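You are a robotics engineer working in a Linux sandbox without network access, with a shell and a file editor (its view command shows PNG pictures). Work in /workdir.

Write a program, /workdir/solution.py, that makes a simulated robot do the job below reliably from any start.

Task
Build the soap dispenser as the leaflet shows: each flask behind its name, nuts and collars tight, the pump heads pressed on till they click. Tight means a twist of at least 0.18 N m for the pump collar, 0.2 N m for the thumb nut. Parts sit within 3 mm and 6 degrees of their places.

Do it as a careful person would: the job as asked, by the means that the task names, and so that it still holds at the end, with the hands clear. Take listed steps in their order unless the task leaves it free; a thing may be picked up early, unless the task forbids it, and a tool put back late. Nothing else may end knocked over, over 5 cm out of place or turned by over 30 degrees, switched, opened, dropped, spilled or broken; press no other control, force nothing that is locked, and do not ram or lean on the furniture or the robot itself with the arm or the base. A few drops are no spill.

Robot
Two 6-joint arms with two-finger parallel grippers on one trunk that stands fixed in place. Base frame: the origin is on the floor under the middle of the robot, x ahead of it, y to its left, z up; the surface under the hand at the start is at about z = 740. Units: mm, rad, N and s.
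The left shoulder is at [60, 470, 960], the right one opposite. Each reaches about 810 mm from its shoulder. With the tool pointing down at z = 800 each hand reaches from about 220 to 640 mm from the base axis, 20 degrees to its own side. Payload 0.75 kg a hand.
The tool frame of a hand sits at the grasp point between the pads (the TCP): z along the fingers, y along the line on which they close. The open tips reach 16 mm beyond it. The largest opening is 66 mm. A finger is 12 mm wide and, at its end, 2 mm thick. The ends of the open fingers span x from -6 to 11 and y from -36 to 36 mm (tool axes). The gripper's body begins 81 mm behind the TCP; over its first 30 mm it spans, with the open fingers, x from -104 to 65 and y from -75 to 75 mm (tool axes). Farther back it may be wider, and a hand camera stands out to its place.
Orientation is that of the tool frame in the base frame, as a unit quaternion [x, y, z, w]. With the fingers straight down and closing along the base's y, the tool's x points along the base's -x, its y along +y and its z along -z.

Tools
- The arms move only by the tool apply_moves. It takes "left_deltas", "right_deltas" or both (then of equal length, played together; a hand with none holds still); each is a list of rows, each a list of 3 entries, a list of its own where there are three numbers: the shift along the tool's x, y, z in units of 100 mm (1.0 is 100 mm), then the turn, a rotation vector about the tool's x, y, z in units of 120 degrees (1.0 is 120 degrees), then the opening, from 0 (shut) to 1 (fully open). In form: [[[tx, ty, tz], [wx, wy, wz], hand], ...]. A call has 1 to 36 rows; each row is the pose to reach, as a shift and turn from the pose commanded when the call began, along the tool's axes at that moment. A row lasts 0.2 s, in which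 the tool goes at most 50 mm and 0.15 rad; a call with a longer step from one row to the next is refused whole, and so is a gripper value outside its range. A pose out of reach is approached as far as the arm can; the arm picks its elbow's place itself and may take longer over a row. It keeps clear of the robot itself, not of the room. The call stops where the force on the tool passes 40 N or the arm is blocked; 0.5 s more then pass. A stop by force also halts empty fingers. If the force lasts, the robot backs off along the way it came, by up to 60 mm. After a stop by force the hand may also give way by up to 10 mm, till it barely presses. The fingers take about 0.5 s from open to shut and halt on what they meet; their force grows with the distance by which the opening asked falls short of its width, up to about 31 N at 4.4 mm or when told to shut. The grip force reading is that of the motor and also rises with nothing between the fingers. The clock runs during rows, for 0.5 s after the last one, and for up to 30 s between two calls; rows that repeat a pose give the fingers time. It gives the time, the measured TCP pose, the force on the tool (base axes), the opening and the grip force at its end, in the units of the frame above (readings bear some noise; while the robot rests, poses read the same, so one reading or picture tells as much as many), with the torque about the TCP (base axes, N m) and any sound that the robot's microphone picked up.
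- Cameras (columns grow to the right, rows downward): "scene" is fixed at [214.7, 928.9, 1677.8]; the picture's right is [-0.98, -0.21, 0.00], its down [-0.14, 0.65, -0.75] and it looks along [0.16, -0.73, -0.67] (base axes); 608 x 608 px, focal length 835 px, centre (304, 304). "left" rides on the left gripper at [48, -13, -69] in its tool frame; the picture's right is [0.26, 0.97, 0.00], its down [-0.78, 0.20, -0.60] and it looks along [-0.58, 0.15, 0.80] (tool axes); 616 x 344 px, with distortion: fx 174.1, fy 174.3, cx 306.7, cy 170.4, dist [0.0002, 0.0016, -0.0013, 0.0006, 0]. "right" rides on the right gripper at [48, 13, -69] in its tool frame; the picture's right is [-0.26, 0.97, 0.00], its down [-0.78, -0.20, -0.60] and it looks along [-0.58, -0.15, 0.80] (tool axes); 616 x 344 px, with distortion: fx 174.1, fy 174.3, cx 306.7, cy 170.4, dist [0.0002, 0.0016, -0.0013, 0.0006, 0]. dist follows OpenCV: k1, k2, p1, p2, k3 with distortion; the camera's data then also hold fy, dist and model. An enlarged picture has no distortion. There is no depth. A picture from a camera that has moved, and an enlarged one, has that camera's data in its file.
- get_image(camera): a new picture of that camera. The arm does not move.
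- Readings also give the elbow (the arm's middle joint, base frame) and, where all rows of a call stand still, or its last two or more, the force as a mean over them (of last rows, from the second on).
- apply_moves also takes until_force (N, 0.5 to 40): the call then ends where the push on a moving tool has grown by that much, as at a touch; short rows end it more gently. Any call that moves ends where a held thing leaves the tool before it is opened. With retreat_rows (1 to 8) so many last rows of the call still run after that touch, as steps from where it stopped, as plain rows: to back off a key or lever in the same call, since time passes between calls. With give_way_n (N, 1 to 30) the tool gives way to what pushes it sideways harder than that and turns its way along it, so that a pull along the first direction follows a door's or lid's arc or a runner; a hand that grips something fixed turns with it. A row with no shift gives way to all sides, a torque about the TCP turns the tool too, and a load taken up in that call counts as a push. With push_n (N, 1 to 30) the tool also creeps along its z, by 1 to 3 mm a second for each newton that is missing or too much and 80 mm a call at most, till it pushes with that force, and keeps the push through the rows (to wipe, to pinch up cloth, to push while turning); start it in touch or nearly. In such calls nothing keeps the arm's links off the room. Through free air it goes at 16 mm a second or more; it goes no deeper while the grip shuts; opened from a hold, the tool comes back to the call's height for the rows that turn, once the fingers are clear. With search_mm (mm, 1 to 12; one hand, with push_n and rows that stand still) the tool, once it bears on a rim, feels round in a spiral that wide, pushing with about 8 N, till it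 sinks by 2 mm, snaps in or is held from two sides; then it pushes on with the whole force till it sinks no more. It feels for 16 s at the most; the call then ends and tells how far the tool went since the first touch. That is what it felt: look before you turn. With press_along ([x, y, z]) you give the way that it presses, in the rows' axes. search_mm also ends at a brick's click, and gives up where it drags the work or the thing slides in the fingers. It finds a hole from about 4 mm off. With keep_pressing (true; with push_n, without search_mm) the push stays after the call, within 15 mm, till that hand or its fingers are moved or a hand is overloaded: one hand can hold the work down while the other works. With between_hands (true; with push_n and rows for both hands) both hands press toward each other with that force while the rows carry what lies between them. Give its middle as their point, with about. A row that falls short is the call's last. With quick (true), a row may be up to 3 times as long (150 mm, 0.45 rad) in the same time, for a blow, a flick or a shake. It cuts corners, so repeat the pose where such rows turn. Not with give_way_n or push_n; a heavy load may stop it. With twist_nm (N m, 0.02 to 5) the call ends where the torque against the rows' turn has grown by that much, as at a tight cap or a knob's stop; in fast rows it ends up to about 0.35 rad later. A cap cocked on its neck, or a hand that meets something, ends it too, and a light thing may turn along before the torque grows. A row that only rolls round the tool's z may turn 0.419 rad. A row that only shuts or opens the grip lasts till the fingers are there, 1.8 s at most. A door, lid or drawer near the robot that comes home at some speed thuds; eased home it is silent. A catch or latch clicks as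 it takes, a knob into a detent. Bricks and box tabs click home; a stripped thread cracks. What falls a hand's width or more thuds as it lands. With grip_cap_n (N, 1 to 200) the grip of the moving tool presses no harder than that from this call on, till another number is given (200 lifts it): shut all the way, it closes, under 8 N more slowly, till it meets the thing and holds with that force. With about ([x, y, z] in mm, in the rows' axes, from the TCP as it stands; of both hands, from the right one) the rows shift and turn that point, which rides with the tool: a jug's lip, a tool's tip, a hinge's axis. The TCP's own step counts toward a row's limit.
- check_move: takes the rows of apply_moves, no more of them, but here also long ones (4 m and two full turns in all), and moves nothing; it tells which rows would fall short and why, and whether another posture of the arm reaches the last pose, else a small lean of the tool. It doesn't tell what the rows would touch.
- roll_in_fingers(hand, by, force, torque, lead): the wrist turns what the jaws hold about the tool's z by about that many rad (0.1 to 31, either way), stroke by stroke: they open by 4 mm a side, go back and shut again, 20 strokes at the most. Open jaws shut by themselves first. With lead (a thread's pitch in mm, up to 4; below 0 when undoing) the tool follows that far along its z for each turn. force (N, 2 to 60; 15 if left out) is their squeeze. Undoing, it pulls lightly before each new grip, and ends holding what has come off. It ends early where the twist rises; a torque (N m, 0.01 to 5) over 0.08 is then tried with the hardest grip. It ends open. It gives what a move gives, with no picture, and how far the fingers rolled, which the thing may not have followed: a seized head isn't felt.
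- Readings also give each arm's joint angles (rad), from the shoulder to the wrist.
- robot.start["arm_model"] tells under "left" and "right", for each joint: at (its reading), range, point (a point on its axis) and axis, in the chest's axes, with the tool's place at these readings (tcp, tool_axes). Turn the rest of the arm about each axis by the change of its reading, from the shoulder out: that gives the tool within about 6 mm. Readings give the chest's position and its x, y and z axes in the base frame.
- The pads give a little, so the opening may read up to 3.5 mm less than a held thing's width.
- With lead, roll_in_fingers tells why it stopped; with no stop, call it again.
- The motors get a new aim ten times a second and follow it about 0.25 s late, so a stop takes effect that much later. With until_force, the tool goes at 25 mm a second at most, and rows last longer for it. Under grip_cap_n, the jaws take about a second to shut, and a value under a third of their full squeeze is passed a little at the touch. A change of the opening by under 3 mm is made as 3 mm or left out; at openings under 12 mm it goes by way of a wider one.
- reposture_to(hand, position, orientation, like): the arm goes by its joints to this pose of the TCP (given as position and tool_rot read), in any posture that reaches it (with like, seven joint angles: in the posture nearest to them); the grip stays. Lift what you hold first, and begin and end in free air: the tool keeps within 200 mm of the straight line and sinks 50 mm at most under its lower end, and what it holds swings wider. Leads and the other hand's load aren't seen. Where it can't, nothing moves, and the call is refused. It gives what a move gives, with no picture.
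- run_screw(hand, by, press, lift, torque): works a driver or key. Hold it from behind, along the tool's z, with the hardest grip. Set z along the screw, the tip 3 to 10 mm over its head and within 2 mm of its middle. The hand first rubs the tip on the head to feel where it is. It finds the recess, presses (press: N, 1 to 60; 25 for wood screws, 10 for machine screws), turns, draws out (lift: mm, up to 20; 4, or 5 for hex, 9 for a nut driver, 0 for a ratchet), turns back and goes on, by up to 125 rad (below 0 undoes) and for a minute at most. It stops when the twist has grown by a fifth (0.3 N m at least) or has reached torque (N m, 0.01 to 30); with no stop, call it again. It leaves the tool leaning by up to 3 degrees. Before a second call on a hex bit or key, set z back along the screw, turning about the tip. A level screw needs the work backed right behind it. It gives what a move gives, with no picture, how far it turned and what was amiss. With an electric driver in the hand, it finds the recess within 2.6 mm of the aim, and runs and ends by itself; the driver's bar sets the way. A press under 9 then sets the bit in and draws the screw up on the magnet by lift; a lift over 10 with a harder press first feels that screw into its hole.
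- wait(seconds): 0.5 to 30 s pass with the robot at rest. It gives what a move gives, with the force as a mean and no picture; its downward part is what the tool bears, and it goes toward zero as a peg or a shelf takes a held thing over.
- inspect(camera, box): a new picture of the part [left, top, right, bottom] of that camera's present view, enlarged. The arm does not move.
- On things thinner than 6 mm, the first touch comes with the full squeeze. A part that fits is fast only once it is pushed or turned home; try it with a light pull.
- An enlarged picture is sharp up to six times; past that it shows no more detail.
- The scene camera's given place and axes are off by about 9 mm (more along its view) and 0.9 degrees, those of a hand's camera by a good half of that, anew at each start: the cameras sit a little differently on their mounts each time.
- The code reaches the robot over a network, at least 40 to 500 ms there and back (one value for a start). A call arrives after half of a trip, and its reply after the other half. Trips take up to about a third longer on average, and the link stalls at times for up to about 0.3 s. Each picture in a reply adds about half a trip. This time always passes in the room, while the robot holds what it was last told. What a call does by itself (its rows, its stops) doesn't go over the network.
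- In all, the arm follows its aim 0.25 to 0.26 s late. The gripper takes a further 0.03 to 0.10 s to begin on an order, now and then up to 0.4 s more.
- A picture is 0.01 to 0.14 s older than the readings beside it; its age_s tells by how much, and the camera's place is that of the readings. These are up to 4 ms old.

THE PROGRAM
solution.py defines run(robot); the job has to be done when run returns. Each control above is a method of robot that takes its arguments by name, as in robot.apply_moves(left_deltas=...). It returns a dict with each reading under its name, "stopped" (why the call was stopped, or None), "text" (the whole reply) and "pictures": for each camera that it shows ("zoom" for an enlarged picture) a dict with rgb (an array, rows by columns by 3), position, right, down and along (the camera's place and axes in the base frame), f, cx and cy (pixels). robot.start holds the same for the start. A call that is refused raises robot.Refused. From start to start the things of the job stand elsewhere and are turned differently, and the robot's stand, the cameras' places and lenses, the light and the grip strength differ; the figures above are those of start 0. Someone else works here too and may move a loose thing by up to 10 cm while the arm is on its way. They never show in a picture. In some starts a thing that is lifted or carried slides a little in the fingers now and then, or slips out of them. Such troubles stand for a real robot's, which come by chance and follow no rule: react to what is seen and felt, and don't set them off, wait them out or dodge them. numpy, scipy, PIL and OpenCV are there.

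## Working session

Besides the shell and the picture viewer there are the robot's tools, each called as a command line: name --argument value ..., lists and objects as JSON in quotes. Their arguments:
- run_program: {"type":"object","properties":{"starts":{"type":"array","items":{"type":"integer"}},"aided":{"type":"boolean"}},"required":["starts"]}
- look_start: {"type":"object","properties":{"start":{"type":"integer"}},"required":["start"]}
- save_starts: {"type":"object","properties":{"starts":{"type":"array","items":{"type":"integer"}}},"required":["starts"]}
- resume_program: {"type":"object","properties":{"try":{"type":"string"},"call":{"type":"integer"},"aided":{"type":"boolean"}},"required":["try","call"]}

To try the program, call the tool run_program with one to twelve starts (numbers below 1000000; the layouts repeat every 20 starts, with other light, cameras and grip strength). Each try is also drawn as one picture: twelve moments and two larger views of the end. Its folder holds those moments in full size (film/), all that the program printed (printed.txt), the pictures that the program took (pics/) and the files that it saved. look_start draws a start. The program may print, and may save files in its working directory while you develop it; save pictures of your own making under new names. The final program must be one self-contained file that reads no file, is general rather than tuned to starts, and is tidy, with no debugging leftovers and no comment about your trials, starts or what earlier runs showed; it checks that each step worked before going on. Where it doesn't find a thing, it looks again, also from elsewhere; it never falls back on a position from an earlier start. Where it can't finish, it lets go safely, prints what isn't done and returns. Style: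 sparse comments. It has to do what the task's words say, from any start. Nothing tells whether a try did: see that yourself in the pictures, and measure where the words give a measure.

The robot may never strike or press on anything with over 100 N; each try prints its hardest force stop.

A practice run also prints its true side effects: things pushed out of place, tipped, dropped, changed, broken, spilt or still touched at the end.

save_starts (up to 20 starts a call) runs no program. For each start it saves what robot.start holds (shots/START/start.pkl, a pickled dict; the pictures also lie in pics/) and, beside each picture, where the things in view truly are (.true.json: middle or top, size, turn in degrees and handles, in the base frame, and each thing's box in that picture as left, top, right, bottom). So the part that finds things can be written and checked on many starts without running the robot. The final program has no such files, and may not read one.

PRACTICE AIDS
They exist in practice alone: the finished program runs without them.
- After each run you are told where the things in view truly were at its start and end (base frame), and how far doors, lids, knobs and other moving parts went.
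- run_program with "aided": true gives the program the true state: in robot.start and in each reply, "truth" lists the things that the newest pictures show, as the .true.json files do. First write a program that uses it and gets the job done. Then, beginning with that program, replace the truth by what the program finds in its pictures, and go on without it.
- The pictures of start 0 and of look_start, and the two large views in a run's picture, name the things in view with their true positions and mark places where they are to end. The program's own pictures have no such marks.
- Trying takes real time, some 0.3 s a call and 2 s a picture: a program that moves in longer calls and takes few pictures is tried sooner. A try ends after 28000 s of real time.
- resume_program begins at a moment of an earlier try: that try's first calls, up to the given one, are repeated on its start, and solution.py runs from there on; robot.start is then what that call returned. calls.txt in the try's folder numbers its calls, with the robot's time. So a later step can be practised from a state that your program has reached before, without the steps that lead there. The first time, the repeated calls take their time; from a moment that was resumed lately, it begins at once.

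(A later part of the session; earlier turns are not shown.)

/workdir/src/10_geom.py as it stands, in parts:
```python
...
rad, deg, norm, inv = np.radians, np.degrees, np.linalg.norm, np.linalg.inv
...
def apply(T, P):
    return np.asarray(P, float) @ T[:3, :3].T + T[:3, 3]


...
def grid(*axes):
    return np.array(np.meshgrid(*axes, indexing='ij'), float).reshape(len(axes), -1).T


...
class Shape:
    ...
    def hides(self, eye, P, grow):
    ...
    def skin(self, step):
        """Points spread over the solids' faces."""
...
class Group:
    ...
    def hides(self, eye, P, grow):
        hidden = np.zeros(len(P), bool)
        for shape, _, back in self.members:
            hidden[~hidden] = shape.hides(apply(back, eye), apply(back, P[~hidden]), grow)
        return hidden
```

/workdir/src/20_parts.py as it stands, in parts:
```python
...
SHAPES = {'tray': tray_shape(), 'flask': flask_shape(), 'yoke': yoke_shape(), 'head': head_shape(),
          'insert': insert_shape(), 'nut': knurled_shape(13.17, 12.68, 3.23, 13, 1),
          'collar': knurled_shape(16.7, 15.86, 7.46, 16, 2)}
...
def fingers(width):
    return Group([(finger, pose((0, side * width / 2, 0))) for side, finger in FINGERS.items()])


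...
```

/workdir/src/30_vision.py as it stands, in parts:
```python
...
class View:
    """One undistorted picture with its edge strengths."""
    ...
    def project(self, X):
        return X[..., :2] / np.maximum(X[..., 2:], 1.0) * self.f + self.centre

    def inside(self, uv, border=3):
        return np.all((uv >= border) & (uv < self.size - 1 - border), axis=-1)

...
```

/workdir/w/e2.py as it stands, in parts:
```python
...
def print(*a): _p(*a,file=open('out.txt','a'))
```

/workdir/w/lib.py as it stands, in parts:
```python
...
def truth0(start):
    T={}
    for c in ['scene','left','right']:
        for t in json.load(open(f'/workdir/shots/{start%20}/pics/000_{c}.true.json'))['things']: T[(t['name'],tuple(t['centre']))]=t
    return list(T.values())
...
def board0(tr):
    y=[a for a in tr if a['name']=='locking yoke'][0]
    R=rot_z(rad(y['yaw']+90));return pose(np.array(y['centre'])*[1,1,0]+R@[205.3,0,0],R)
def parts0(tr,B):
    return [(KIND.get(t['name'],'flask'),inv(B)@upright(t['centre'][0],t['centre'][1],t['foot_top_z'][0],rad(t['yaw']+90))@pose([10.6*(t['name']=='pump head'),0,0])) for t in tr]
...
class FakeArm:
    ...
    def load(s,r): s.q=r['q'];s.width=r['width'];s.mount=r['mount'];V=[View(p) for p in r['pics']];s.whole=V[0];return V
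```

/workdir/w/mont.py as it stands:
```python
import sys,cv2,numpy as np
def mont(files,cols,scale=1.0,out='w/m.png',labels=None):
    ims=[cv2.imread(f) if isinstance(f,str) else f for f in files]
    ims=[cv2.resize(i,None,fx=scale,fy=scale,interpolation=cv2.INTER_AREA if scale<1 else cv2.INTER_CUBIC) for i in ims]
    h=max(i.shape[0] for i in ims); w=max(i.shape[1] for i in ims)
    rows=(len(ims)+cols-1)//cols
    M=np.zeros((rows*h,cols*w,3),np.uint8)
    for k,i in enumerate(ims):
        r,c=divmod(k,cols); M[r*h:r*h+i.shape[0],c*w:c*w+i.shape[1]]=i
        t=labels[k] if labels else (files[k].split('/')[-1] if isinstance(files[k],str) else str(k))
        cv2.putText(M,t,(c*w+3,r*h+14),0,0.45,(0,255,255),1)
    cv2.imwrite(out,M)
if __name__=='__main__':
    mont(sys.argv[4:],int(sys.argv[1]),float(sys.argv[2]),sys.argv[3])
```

run_program --starts '[23,27,29,31,32,38,39]'

```text
start 23: the program ran to its end; ended at 54 s after 41 calls; force stops 0; side effects: none; picture: runs/013_start23/film.png
truly, at the start (base frame, mm): shampoo flask middle [493.0, 290.0, 809.0], turned -54.0 degrees; pump insert middle [571.0, -89.0, 821.0], turned -89.0 degrees; body wash flask middle [562.0, 350.0, 809.0], turned -88.0 degrees; pump insert middle [571.0, -144.0, 821.0], turned -89.0 degrees; lotion flask middle [465.0, 371.0, 809.0], turned 136.0 degrees; pump insert middle [572.0, -199.0, 821.0], turned -89.0 degrees; locking yoke middle [329.0, 98.0, 766.0], turned -89.0 degrees; drip tray middle [328.0, 323.0, 761.0], turned -53.0 degrees; pump collar middle [490.0, -68.0, 760.0], turned 23.0 degrees; pump head middle [419.0, -80.0, 763.0], turned -62.0 degrees; pump collar middle [486.0, -143.0, 760.0], turned -89.0 degrees; pump head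 middle [429.0, -142.0, 763.0], turned -157.0 degrees; pump collar middle [487.0, -206.0, 760.0], turned -89.0 degrees; pump head middle [427.0, -218.0, 763.0], turned -26.0 degrees; thumb nut middle [339.0, -93.0, 758.0], turned 34.0 degrees; thumb nut middle [351.0, -168.0, 758.0], turned -175.0 degrees
truly, at the end (base frame, mm): shampoo flask middle [493.0, 290.0, 809.0], turned -54.0 degrees; pump insert middle [571.0, -89.0, 821.0], turned -89.0 degrees; body wash flask middle [562.0, 350.0, 809.0], turned -88.0 degrees; pump insert middle [571.0, -144.0, 821.0], turned -89.0 degrees; lotion flask middle [465.0, 371.0, 809.0], turned 136.0 degrees; pump insert middle [572.0, -199.0, 821.0], turned -89.0 degrees; locking yoke middle [329.0, 98.0, 766.0], turned -89.0 degrees; drip tray middle [328.0, 323.0, 761.0], turned -53.0 degrees; pump collar middle [490.0, -68.0, 760.0], turned 23.0 degrees; pump head middle [419.0, -80.0, 763.0], turned -62.0 degrees; pump collar middle [486.0, -143.0, 760.0], turned -89.0 degrees; pump head middle [429.0, -142.0, 763.0], turned -157.0 degrees; pump collar middle [487.0, -206.0, 760.0], turned -89.0 degrees; pump head middle [427.0, -218.0, 763.0], turned -26.0 degrees; thumb nut middle [339.0, -93.0, 758.0], turned 34.0 degrees; thumb nut middle [351.0, -168.0, 758.0], turned -175.0 degrees

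start 27: the program ran to its end; ended at 43 s after 41 calls; force stops 0; side effects: none; picture: runs/013_start27/film.png
truly, at the start (base frame, mm): shampoo flask middle [484.0, 226.0, 809.0], turned 19.0 degrees; pump insert middle [607.0, -146.0, 821.0], turned -89.0 degrees; body wash flask middle [591.0, 294.0, 809.0], turned -88.0 degrees; pump insert middle [609.0, -201.0, 821.0], turned -89.0 degrees; lotion flask middle [500.0, 331.0, 809.0], turned -82.0 degrees; pump insert middle [610.0, -256.0, 821.0], turned -89.0 degrees; locking yoke middle [362.0, 38.0, 766.0], turned -89.0 degrees; drip tray middle [340.0, 270.0, 761.0], turned -112.0 degrees; pump collar middle [522.0, -138.0, 760.0], turned -89.0 degrees; pump head middle [427.0, -144.0, 763.0], turned -161.0 degrees; pump collar middle [524.0, -201.0, 760.0], turned -89.0 degrees; pump head middle [443.0, -203.0, 763.0], turned -89.0 degrees; pump collar middle [512.0, -273.0, 760.0], turned 141.0 degrees; pump head middle [445.0, -266.0, 763.0], turned -89.0 degrees; thumb nut middle [353.0, -172.0, 758.0], turned -81.0 degrees; thumb nut middle [370.0, -232.0, 758.0], turned -89.0 degrees
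truly, at the end (base frame, mm): shampoo flask middle [484.0, 226.0, 809.0], turned 19.0 degrees; pump insert middle [607.0, -146.0, 821.0], turned -89.0 degrees; body wash flask middle [591.0, 294.0, 809.0], turned -88.0 degrees; pump insert middle [609.0, -201.0, 821.0], turned -89.0 degrees; pump insert middle [610.0, -256.0, 821.0], turned -89.0 degrees; locking yoke middle [362.0, 38.0, 766.0], turned -89.0 degrees; drip tray middle [340.0, 270.0, 761.0], turned -112.0 degrees; pump collar middle [522.0, -138.0, 760.0], turned -89.0 degrees; pump head middle [427.0, -144.0, 763.0], turned -161.0 degrees; pump collar middle [524.0, -201.0, 760.0], turned -89.0 degrees; pump head middle [443.0, -203.0, 763.0], turned -89.0 degrees; pump collar middle [512.0, -273.0, 760.0], turned 141.0 degrees; pump head middle [445.0, -266.0, 763.0], turned -89.0 degrees; thumb nut middle [353.0, -172.0, 758.0], turned -81.0 degrees; thumb nut middle [370.0, -232.0, 758.0], turned -89.0 degrees

start 29: the program ran to its end; ended at 44 s after 41 calls; force stops 0; side effects: none; picture: runs/013_start29/film.png
truly, at the start (base frame, mm): shampoo flask middle [522.0, 260.0, 809.0], turned -98.0 degrees; pump insert middle [595.0, -135.0, 821.0], turned -93.0 degrees; body wash flask middle [615.0, 305.0, 809.0], turned -92.0 degrees; pump insert middle [591.0, -189.0, 821.0], turned -93.0 degrees; lotion flask middle [527.0, 350.0, 809.0], turned -86.0 degrees; pump insert middle [588.0, -244.0, 821.0], turned -93.0 degrees; locking yoke middle [366.0, 69.0, 766.0], turned -93.0 degrees; drip tray middle [373.0, 291.0, 761.0], turned 64.0 degrees; pump collar middle [510.0, -120.0, 760.0], turned -93.0 degrees; pump head middle [430.0, -115.0, 763.0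], turned -93.0 degrees; pump collar middle [507.0, -183.0, 760.0], turned -93.0 degrees; pump head middle [425.0, -172.0, 763.0], turned 63.0 degrees; pump collar middle [518.0, -243.0, 760.0], turned 80.0 degrees; pump head middle [423.0, -241.0, 763.0], turned -93.0 degrees; thumb nut middle [350.0, -112.0, 758.0], turned -62.0 degrees; thumb nut middle [350.0, -201.0, 758.0], turned -93.0 degrees
truly, at the end (base frame, mm): shampoo flask middle [522.0, 260.0, 809.0], turned -98.0 degrees; pump insert middle [595.0, -135.0, 821.0], turned -93.0 degrees; body wash flask middle [615.0, 305.0, 809.0], turned -92.0 degrees; pump insert middle [591.0, -189.0, 821.0], turned -93.0 degrees; lotion flask middle [527.0, 350.0, 809.0], turned -86.0 degrees; pump insert middle [588.0, -244.0, 821.0], turned -93.0 degrees; locking yoke middle [366.0, 69.0, 766.0], turned -93.0 degrees; drip tray middle [373.0, 291.0, 761.0], turned 64.0 degrees; pump collar middle [510.0, -120.0, 760.0], turned -93.0 degrees; pump head middle [430.0, -115.0, 763.0], turned -93.0 degrees; pump collar middle [507.0, -183.0, 760.0], turned -93.0 degrees; pump head middle [425.0, -172.0, 763.0], turned 63.0 degrees; pump collar middle [518.0, -243.0, 760.0], turned 80.0 degrees; pump head middle [423.0, -241.0, 763.0], turned -93.0 degrees; thumb nut middle [350.0, -112.0, 758.0], turned -62.0 degrees; thumb nut middle [350.0, -201.0, 758.0], turned -93.0 degrees

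start 31: the program ran to its end; ended at 48 s after 41 calls; force stops 0; side effects: none; picture: runs/013_start31/film.png
truly, at the start (base frame, mm): shampoo flask middle [505.0, 208.0, 809.0], turned -99.0 degrees; pump insert middle [571.0, -188.0, 821.0], turned -94.0 degrees; body wash flask middle [599.0, 252.0, 809.0], turned -93.0 degrees; pump insert middle [567.0, -243.0, 821.0], turned -94.0 degrees; lotion flask middle [512.0, 298.0, 809.0], turned -87.0 degrees; pump insert middle [563.0, -297.0, 821.0], turned -94.0 degrees; locking yoke middle [346.0, 19.0, 766.0], turned -94.0 degrees; drip tray middle [403.0, 256.0, 761.0], turned -94.0 degrees; pump collar middle [496.0, -185.0, 760.0], turned 16.0 degrees; pump head middle [406.0, -168.0, 763.0], turned 40.0 degrees; pump collar middle [483.0, -234.0, 760.0], turned -94.0 degrees; pump head middle [402.0, -228.0, 763.0], turned -94.0 degrees; pump collar middle [478.0, -297.0, 760.0], turned -94.0 degrees; pump head middle [391.0, -305.0, 763.0], turned -44.0 degrees; thumb nut middle [312.0, -163.0, 758.0], turned 74.0 degrees; thumb nut middle [310.0, -263.0, 758.0], turned 145.0 degrees
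truly, at the end (base frame, mm): shampoo flask middle [505.0, 208.0, 809.0], turned -99.0 degrees; pump insert middle [571.0, -188.0, 821.0], turned -94.0 degrees; body wash flask middle [599.0, 252.0, 809.0], turned -93.0 degrees; pump insert middle [567.0, -243.0, 821.0], turned -94.0 degrees; lotion flask middle [512.0, 298.0, 809.0], turned -87.0 degrees; pump insert middle [563.0, -297.0, 821.0], turned -94.0 degrees; locking yoke middle [346.0, 19.0, 766.0], turned -94.0 degrees; drip tray middle [403.0, 256.0, 761.0], turned -94.0 degrees; pump collar middle [496.0, -185.0, 760.0], turned 16.0 degrees; pump head middle [406.0, -168.0, 763.0], turned 40.0 degrees; pump collar middle [483.0, -234.0, 760.0], turned -94.0 degrees; pump head middle [402.0, -228.0, 763.0], turned -94.0 degrees; pump collar middle [478.0, -297.0, 760.0], turned -94.0 degrees; pump head middle [391.0, -305.0, 763.0], turned -44.0 degrees; thumb nut middle [312.0, -163.0, 758.0], turned 74.0 degrees; thumb nut middle [310.0, -263.0, 758.0], turned 145.0 degrees

start 32: the program ran to its end; ended at 42 s after 41 calls; force stops 0; side effects: none; picture: runs/013_start32/film.png
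truly, at the start (base frame, mm): shampoo flask middle [450.0, 159.0, 809.0], turned -99.0 degrees; pump insert middle [517.0, -236.0, 821.0], turned -94.0 degrees; body wash flask middle [544.0, 203.0, 809.0], turned -93.0 degrees; pump insert middle [513.0, -291.0, 821.0], turned -94.0 degrees; lotion flask middle [474.0, 262.0, 809.0], turned 102.0 degrees; pump insert middle [509.0, -346.0, 821.0], turned -94.0 degrees; locking yoke middle [291.0, -30.0, 766.0], turned -94.0 degrees; drip tray middle [348.0, 207.0, 761.0], turned -94.0 degrees; pump collar middle [433.0, -220.0, 760.0], turned -94.0 degrees; pump head middle [352.0, -215.0, 763.0], turned -94.0 degrees; pump collar middle [428.0, -283.0, 760.0], turned -94.0 degrees; pump head middle [348.0, -277.0, 763.0], turned -94.0 degrees; pump collar middle [424.0, -346.0, 760.0], turned -94.0 degrees; pump head middle [343.0, -340.0, 763.0], turned -94.0 degrees; thumb nut middle [277.0, -229.0, 758.0], turned -94.0 degrees; thumb nut middle [272.0, -299.0, 758.0], turned -94.0 degrees
truly, at the end (base frame, mm): shampoo flask middle [450.0, 159.0, 809.0], turned -99.0 degrees; pump insert middle [517.0, -236.0, 821.0], turned -94.0 degrees; body wash flask middle [544.0, 203.0, 809.0], turned -93.0 degrees; pump insert middle [513.0, -291.0, 821.0], turned -94.0 degrees; lotion flask middle [474.0, 262.0, 809.0], turned 102.0 degrees; pump insert middle [509.0, -346.0, 821.0], turned -94.0 degrees; locking yoke middle [291.0, -30.0, 766.0], turned -94.0 degrees; drip tray middle [348.0, 207.0, 761.0], turned -94.0 degrees; pump collar middle [433.0, -220.0, 760.0], turned -94.0 degrees; pump head middle [352.0, -215.0, 763.0], turned -94.0 degrees; pump collar middle [428.0, -283.0, 760.0], turned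 -94.0 degrees; pump head middle [348.0, -277.0, 763.0], turned -94.0 degrees; pump collar middle [424.0, -346.0, 760.0], turned -94.0 degrees; pump head middle [343.0, -340.0, 763.0], turned -94.0 degrees; thumb nut middle [277.0, -229.0, 758.0], turned -94.0 degrees; thumb nut middle [272.0, -299.0, 758.0], turned -94.0 degrees

start 38: the program ran to its end; ended at 49 s after 41 calls; force stops 0; side effects: none; picture: runs/013_start38/film.png
truly, at the start (base frame, mm): shampoo flask middle [484.0, 257.0, 809.0], turned -100.0 degrees; pump insert middle [545.0, -139.0, 821.0], turned -95.0 degrees; body wash flask middle [588.0, 288.0, 809.0], turned 172.0 degrees; pump insert middle [540.0, -194.0, 821.0], turned -95.0 degrees; lotion flask middle [507.0, 331.0, 809.0], turned 13.0 degrees; pump insert middle [536.0, -249.0, 821.0], turned -95.0 degrees; locking yoke middle [322.0, 70.0, 766.0], turned -95.0 degrees; drip tray middle [413.0, 240.0, 761.0], turned -93.0 degrees; pump collar middle [461.0, -122.0, 760.0], turned -95.0 degrees; pump head middle [381.0, -115.0, 763.0], turned -95.0 degrees; pump collar middle [456.0, -185.0, 760.0], turned -95.0 degrees; pump head middle [375.0, -178.0, 763.0], turned -95.0 degrees; pump collar middle [450.0, -248.0, 760.0], turned -95.0 degrees; pump head middle [397.0, -242.0, 763.0], turned 7.0 degrees; thumb nut middle [305.0, -129.0, 758.0], turned -95.0 degrees; thumb nut middle [305.0, -210.0, 758.0], turned 101.0 degrees
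truly, at the end (base frame, mm): shampoo flask middle [484.0, 257.0, 809.0], turned -100.0 degrees; pump insert middle [545.0, -139.0, 821.0], turned -95.0 degrees; body wash flask middle [588.0, 288.0, 809.0], turned 172.0 degrees; pump insert middle [540.0, -194.0, 821.0], turned -95.0 degrees; lotion flask middle [507.0, 331.0, 809.0], turned 13.0 degrees; pump insert middle [536.0, -249.0, 821.0], turned -95.0 degrees; locking yoke middle [322.0, 70.0, 766.0], turned -95.0 degrees; drip tray middle [413.0, 240.0, 761.0], turned -93.0 degrees; pump collar middle [461.0, -122.0, 760.0], turned -95.0 degrees; pump head middle [381.0, -115.0, 763.0], turned -95.0 degrees; pump collar middle [456.0, -185.0, 760.0], turned -95.0 degrees; pump head middle [375.0, -178.0, 763.0], turned -95.0 degrees; pump collar middle [450.0, -248.0, 760.0], turned -95.0 degrees; pump head middle [397.0, -242.0, 763.0], turned 7.0 degrees; thumb nut middle [305.0, -129.0, 758.0], turned -95.0 degrees; thumb nut middle [305.0, -210.0, 758.0], turned 101.0 degrees

start 39: the program ran to its end; ended at 44 s after 41 calls; force stops 0; side effects: none; picture: runs/013_start39/film.png
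truly, at the start (base frame, mm): shampoo flask middle [501.0, 321.0, 809.0], turned -92.0 degrees; pump insert middle [614.0, -64.0, 821.0], turned -87.0 degrees; body wash flask middle [588.0, 375.0, 809.0], turned -86.0 degrees; pump insert middle [617.0, -119.0, 821.0], turned -87.0 degrees; lotion flask middle [496.0, 411.0, 809.0], turned -80.0 degrees; pump insert middle [620.0, -174.0, 821.0], turned -87.0 degrees; locking yoke middle [365.0, 114.0, 766.0], turned -87.0 degrees; drip tray middle [358.0, 356.0, 761.0], turned 77.0 degrees; pump collar middle [529.0, -58.0, 760.0], turned -87.0 degrees; pump head middle [448.0, -62.0, 763.0], turned -87.0 degrees; pump collar middle [532.0, -121.0, 760.0], turned -87.0 degrees; pump head middle [451.0, -125.0, 763.0], turned -87.0 degrees; pump collar middle [535.0, -184.0, 760.0], turned -87.0 degrees; pump head middle [449.0, -188.0, 763.0], turned 70.0 degrees; thumb nut middle [375.0, -86.0, 758.0], turned -87.0 degrees; thumb nut middle [378.0, -156.0, 758.0], turned -87.0 degrees
truly, at the end (base frame, mm): shampoo flask middle [501.0, 321.0, 809.0], turned -92.0 degrees; pump insert middle [614.0, -64.0, 821.0], turned -87.0 degrees; body wash flask middle [588.0, 375.0, 809.0], turned -86.0 degrees; pump insert middle [617.0, -119.0, 821.0], turned -87.0 degrees; lotion flask middle [496.0, 411.0, 809.0], turned -80.0 degrees; pump insert middle [620.0, -174.0, 821.0], turned -87.0 degrees; locking yoke middle [365.0, 114.0, 766.0], turned -87.0 degrees; drip tray middle [358.0, 356.0, 761.0], turned 77.0 degrees; pump collar middle [529.0, -58.0, 760.0], turned -87.0 degrees; pump head middle [448.0, -62.0, 763.0], turned -87.0 degrees; pump collar middle [532.0, -121.0, 760.0], turned -87.0 degrees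; pump head middle [451.0, -125.0, 763.0], turned -87.0 degrees; pump collar middle [535.0, -184.0, 760.0], turned -87.0 degrees; pump head middle [449.0, -188.0, 763.0], turned 70.0 degrees; thumb nut middle [375.0, -86.0, 758.0], turned -87.0 degrees; thumb nut middle [378.0, -156.0, 758.0], turned -87.0 degrees
```

```bash
cd /workdir && for r in runs/013*; do echo $r; awk '{printf "%s | ", ($1=="left"||$1=="right")? $1" m"$3 : ($1=="locate"? "L"$2 : $1"/"$2)} END{print ""}' $r/out.txt; done
cat > w/t6.py <<'E'
exec(open('/workdir/w/lib.py').read())
ims=[]
for run in sorted(glob.glob('runs/013*')):
  L=pickle.load(open(run+'/log.pkl','rb'))
  for k in map(int,sys.argv[1:]): ims.append(L[k]['pics'][0]['rgb'][:,:,::-1].copy())
mont(ims,3)
E
python3 w/t6.py 4 5 10
```

```text
runs/013_start23
left m0.98 | L0.92 | 0.93/1471 | 0.88/1360 | 0.86/530 | 0.87/93 | 0.80/683 | right m0.92 | L0.83 | 0.92/1566 | 0.86/1313 | 0.62/367 | 0.71/145 | 0.82/936 | 
runs/013_start27
left m0.99 | L0.83 | 0.97/1467 | 0.90/1533 | 0.80/441 | 0.77/99 | 0.86/899 | right m0.99 | L0.83 | 0.93/1563 | 0.88/1469 | 0.83/503 | 0.73/240 | 0.91/1172 | 
runs/013_start29
left m0.96 | L0.78 | 0.94/1468 | 0.88/1456 | 0.79/462 | 0.77/60 | 0.81/811 | right m0.98 | L0.81 | 0.94/1600 | 0.90/1422 | 0.83/461 | 0.83/171 | 0.92/1186 | 
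runs/013_start31
left m0.96 | L0.73 | 0.94/1424 | 0.80/1366 | 0.67/367 | 0.69/96 | 0.82/849 | right m0.97 | L0.88 | 0.93/1546 | 0.88/1449 | 0.79/447 | 0.76/191 | 0.89/1115 | 
runs/013_start32
left m0.97 | L0.91 | 0.95/1459 | 0.82/1363 | 0.59/339 | 0.80/60 | 0.84/860 | right m0.97 | L0.89 | 0.94/1578 | 0.88/1425 | 0.58/328 | 0.78/174 | 0.84/1054 | 
runs/013_start38
left m0.96 | L0.94 | 0.97/1495 | 0.91/1492 | 0.86/497 | 0.78/62 | 0.88/877 | right m0.96 | L0.92 | 0.94/1579 | 0.91/1418 | 0.83/483 | 0.83/193 | 0.88/1142 | 
runs/013_start39
left m0.98 | L0.82 | 0.97/1472 | 0.88/1505 | 0.81/450 | 0.78/144 | 0.86/918 | right m0.97 | L0.82 | 0.94/1526 | 0.88/1491 | 0.80/504 | 0.70/231 | 0.89/1133 | 
```

View /workdir/w/m.png

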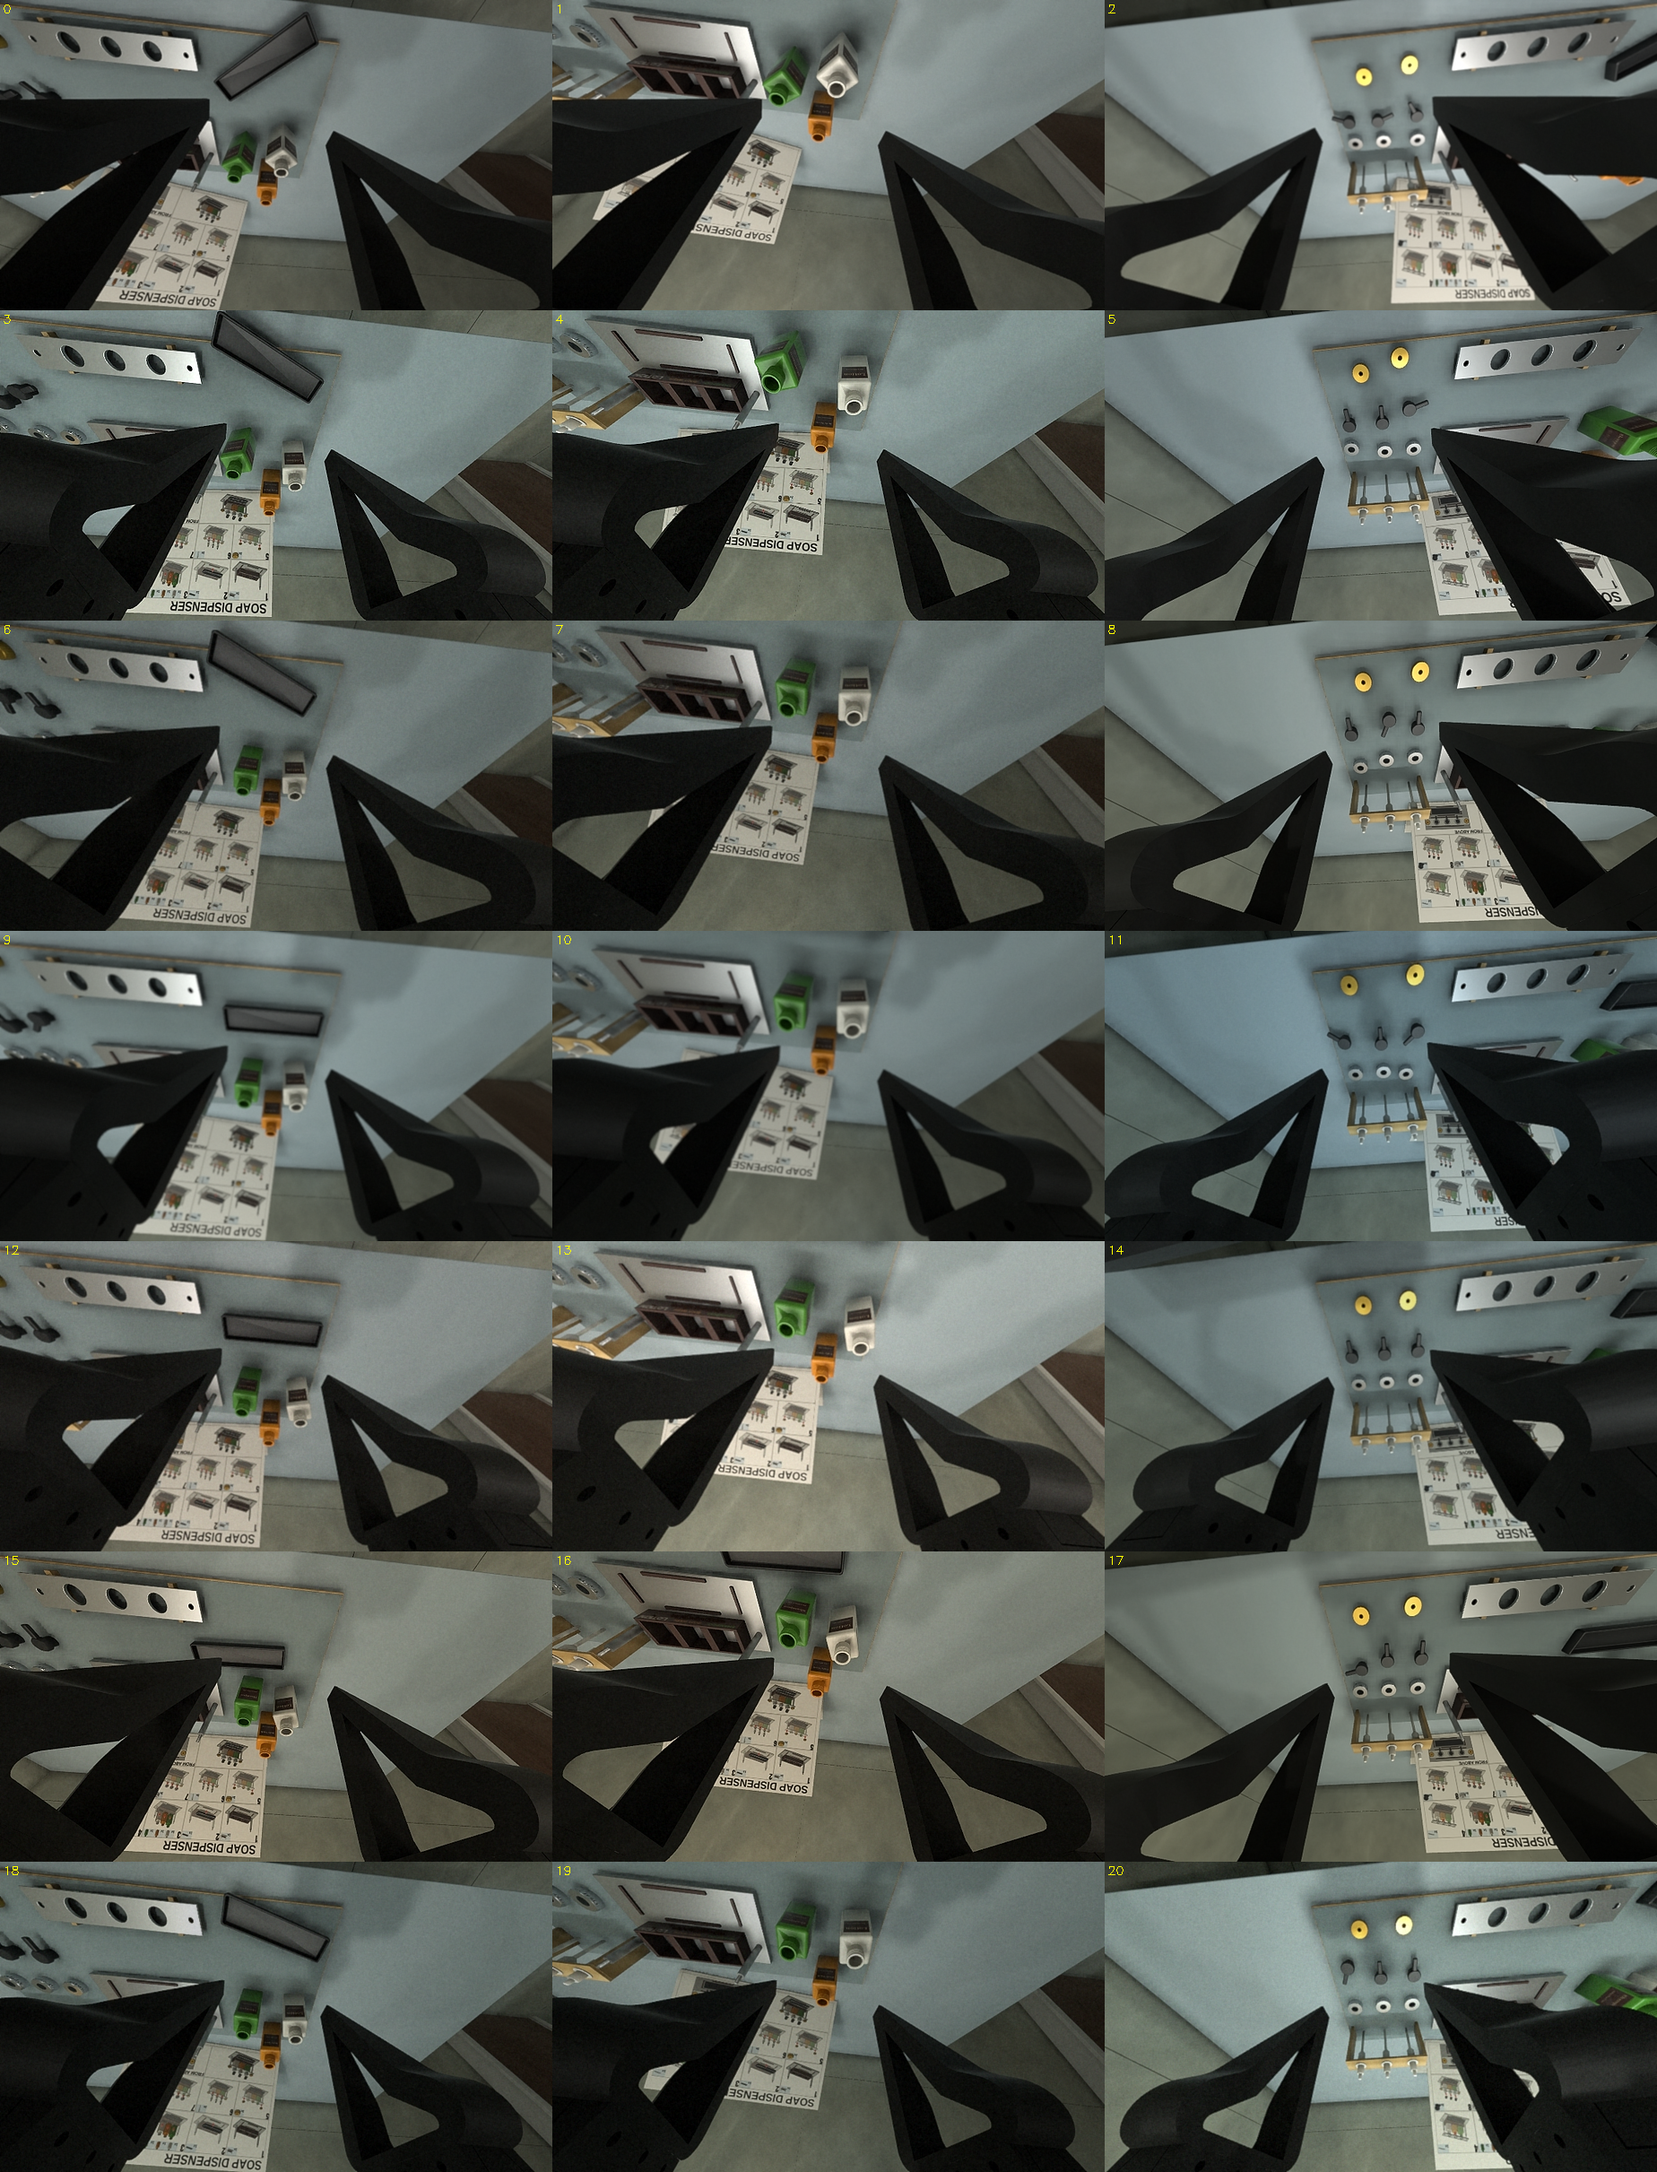

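```bash
cd /workdir && cat >> w/lib.py <<'E'
def named0(start):
    tr=truth0(start);B=board0(tr)
    return [(t['name'],k,T) for t,(k,T) in zip(tr,parts0(tr,B))]
def surveys():
    for run in sorted(glob.glob('/workdir/runs/01[23]_*')):
        yield int(run.split('start')[1]),pickle.load(open(run+'/log.pkl','rb'))
E
cat > w/t7.py <<'E'
exec(open('/workdir/w/lib.py').read())
from collections import defaultdict
ST=defaultdict(list)
for st,L in surveys():
    N=named0(st)
    for k in (4,5,10,11,3):
        r=L[k];v=View(r['pics'][0]);C=inv(r['cam']);F=fingers(66);eye=r['cam'][:3,3]
        def samp(P):
            X=apply(C,P);ok=v.inside(v.project(X))&(X[:,2]>20)&~F.hides(r['mount'][:3,3],apply(r['mount'],X),1.5)
            u,w=np.round(v.project(X[ok])).astype(int).T;return np.log(v.rgb[w,u]+8.)
        ref=np.median(samp(grid(np.arange(-240,70,10),np.arange(-330,330,10),[752])),0)
        for name,kind,T in N:
            s=SHAPES[kind];P=s.skin(3);c=P.mean(0)*[0,0,1];P=apply(T,c+(P-c)*.7)
            x=samp(P)
            if len(x)>.9*len(P):
                x=x-ref;ft=np.c_[x.mean(1),x[:,0]-x[:,1],x[:,1]-x[:,2]];ST[name].append(np.percentile(ft,[20,50,80],axis=0).T.ravel())
        ST['ref'].append(np.r_[ref.mean(),ref[0]-ref[1],ref[1]-ref[2],np.zeros(6)])
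for n,a in ST.items():
    a=np.array(a);print(n,len(a));print('   min',a.min(0));print('   med',np.median(a,0));print('   max',a.max(0))
E
python3 w/t7.py
```

```text
shampoo flask 25
   min [-1.27 -0.99 -0.7  -0.49 -0.37 -0.13  0.1   0.5   0.79]
   med [-1.04 -0.78 -0.55 -0.44 -0.32  0.11  0.18  0.6   0.89]
   max [-0.76 -0.47 -0.09 -0.39 -0.28  0.21  0.33  0.67  0.96]
body wash flask 19
   min [-1.33 -0.91 -0.53  0.23  0.42  0.47  0.11  0.58  0.89]
   med [-0.98 -0.61 -0.25  0.31  0.46  0.54  0.18  0.7   1.02]
   max [-0.66 -0.45 -0.16  0.36  0.49  0.58  0.25  0.78  1.18]
lotion flask 24
   min [-1.1  -0.23  0.11  0.06  0.07  0.08  0.    0.02  0.04]
   med [-0.89 -0.06  0.21  0.08  0.1   0.18  0.03  0.06  0.1 ]
   max [-0.42  0.32  0.64  0.1   0.12  0.23  0.06  0.07  0.14]
locking yoke 24
   min [-0.8  -0.06  0.19 -0.    0.06  0.07 -0.07 -0.05 -0.02]
   med [-0.5   0.21  0.43  0.04  0.08  0.08 -0.01  0.    0.02]
   max [-0.26  0.78  0.9   0.08  0.11  0.12  0.    0.02  0.03]
drip tray 15
   min [-1.21 -1.04 -0.97  0.03  0.06  0.07 -0.06 -0.03 -0.01]
   med [-1.   -0.75 -0.64  0.05  0.07  0.1  -0.03 -0.02  0.01]
   max [-0.55 -0.27 -0.21  0.08  0.09  0.11 -0.02 -0.    0.02]
pump head 47
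   min [-1.59 -1.34 -0.9  -0.05  0.01  0.02 -0.07 -0.03 -0.01]
   med [-0.99 -0.41 -0.37  0.03  0.06  0.07 -0.02 -0.    0.01]
   max [-0.29  0.05  0.08  0.07  0.07  0.11  0.    0.01  0.06]
ref 40
   min [ 4.48 -0.18 -0.04  0.    0.    0.    0.    0.    0.  ]
   med [ 4.68 -0.09  0.05  0.    0.    0.    0.    0.    0.  ]
   max [ 4.92 -0.02  0.14  0.    0.    0.    0.    0.    0.  ]
pump insert 58
   min [-0.66 -0.38 -0.08 -0.04  0.05  0.16 -0.    0.04  0.22]
   med [-0.29 -0.05  0.21  0.01  0.09  0.2   0.02  0.06  0.27]
   max [0.   0.13 0.37 0.11 0.19 0.25 0.06 0.25 0.36]
pump collar 61
   min [-0.95 -0.2  -0.09 -0.05 -0.01  0.02 -0.09 -0.09 -0.06]
   med [-0.28  0.32  0.6   0.02  0.07  0.08 -0.03 -0.01  0.02]
   max [0.31 1.   1.   0.06 0.09 0.12 0.01 0.03 0.1 ]
thumb nut 32
   min [-0.93 -0.54 -0.49  0.07  0.07  0.09  0.11  0.21  0.34]
   med [-0.29 -0.18 -0.11  0.26  0.28  0.31  0.67  0.78  0.82]
   max [0.56 0.61 0.64 0.3  0.31 0.34 0.74 0.86 0.95]
```

```bash
cd /workdir && cat > w/t8.py <<'E'
exec(open('/workdir/w/lib.py').read())
# rectified top views at z=752 averaged over survey pictures
xs=np.arange(-300,130,.5);ys=np.arange(-400,400,.5);P=grid(xs,ys,[752.])
acc=[]
for st,L in list(surveys())[:8]:
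    for k in (0,3,4,5,6,9,10,11):
        r=L[k];v=View(r['pics'][0]);X=apply(inv(r['cam']),P);uv=v.project(X).astype(np.float32).reshape(len(xs),len(ys),2)
        im=cv2.remap(v.rgb,uv[...,0],uv[...,1],cv2.INTER_LINEAR)
        F=fingers(66);m=np.zeros(v.rgb.shape[:2],np.uint8)
        for s,T,_ in F.members:
            for c,*_ in s.solids: cv2.fillConvexPoly(m,cv2.convexHull(v.project(apply(inv(r['mount'])@T,c)).astype(np.int32)),1)
        m=cv2.dilate(m,np.ones((9,9)))
        ok=cv2.remap(1-m,uv[...,0],uv[...,1],cv2.INTER_NEAREST)>0
        im=im.astype(np.float16);im/=np.median(im[ok],0)/120;im[~ok]=np.nan;acc.append(im)
A=np.zeros(acc[0].shape,np.float32);N=A.copy()
for a in acc: A+=np.nan_to_num(a);N+=~np.isnan(a)
A=np.clip(A/np.maximum(N,1),0,255).astype(np.uint8)
cv2.imwrite('w/m.png',A[::-1,::-1,::-1])
f=A.astype(float)
for name,prof,ax in (('x near',f[:,(ys>-330)&(ys<-150)].mean(1),xs),('x far L',f[:,(ys>130)&(ys<200)].mean(1),xs),('y',f[(xs>-230)&(xs<-130)].mean(0),ys)):
    g=np.abs(np.diff(prof,axis=0)).sum(1);pk=[(ax[i]+.25,round(g[i],1)) for i in range(1,len(g)-1) if g[i]>g[i-1] and g[i]>=g[i+1] and g[i]>2];print(name,[(float(a),float(b)) for a,b in pk])
E
python3 w/t8.py
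```

```text
x near [(-298.75, 2.4), (-297.75, 2.2), (-294.25, 2.6), (-290.25, 2.3), (-288.75, 4.5), (-280.25, 67.0), (-277.25, 9.5), (-245.25, 16.3), (-242.25, 11.4), (-240.25, 26.1), (-237.25, 10.5), (-235.25, 3.1), (-151.25, 2.0), (-147.25, 4.9), (-128.25, 2.1), (-105.25, 2.3), (-102.25, 3.7), (-97.75, 4.2), (-70.25, 3.0), (-65.75, 3.3), (-58.75, 3.2), (-54.25, 5.3), (-52.75, 5.6), (-44.75, 3.3), (-35.25, 4.9), (-31.75, 3.0), (-25.75, 3.0), (-16.25, 5.9), (77.75, 6.2), (116.25, 4.9), (122.75, 5.3)]
x far L [(-281.75, 19.0), (-279.75, 27.5), (-276.75, 6.2), (-275.75, 5.7), (-267.25, 2.7), (-265.25, 2.7), (-262.25, 3.5), (-259.75, 2.5), (-258.75, 2.7), (-257.25, 2.8), (-255.75, 3.3), (-253.25, 3.8), (-252.25, 4.2), (-248.75, 4.0), (-244.75, 7.9), (-239.75, 9.2), (-238.25, 3.1), (-236.75, 6.9), (-148.25, 2.7), (-139.75, 4.0), (-138.25, 3.1), (-137.25, 3.1), (-135.75, 3.2), (-134.75, 2.9), (-81.75, 2.2), (-80.75, 2.4), (-36.25, 2.7), (-34.75, 2.5), (-2.25, 2.1), (6.25, 2.1), (77.75, 5.6)]
y [(-338.75, 7.1), (-238.75, 2.0), (-176.75, 2.5), (-131.75, 4.7), (-128.25, 5.0), (-119.75, 2.1), (-115.25, 8.9), (-78.25, 3.8), (-76.25, 4.4), (-74.25, 4.7), (-52.25, 4.4), (-48.25, 3.1), (-14.75, 3.9), (-12.75, 3.6), (-10.75, 4.0), (10.75, 4.1), (12.25, 4.1), (14.25, 2.7), (15.25, 2.8), (48.75, 4.0), (50.75, 3.2), (52.25, 3.2), (53.25, 3.2), (71.75, 2.1), (75.25, 4.4), (78.75, 2.3), (112.75, 9.0), (128.75, 5.7), (158.25, 2.7), (338.75, 7.3), (341.75, 3.2), (342.75, 3.4), (344.25, 3.5), (345.25, 3.5)]
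```

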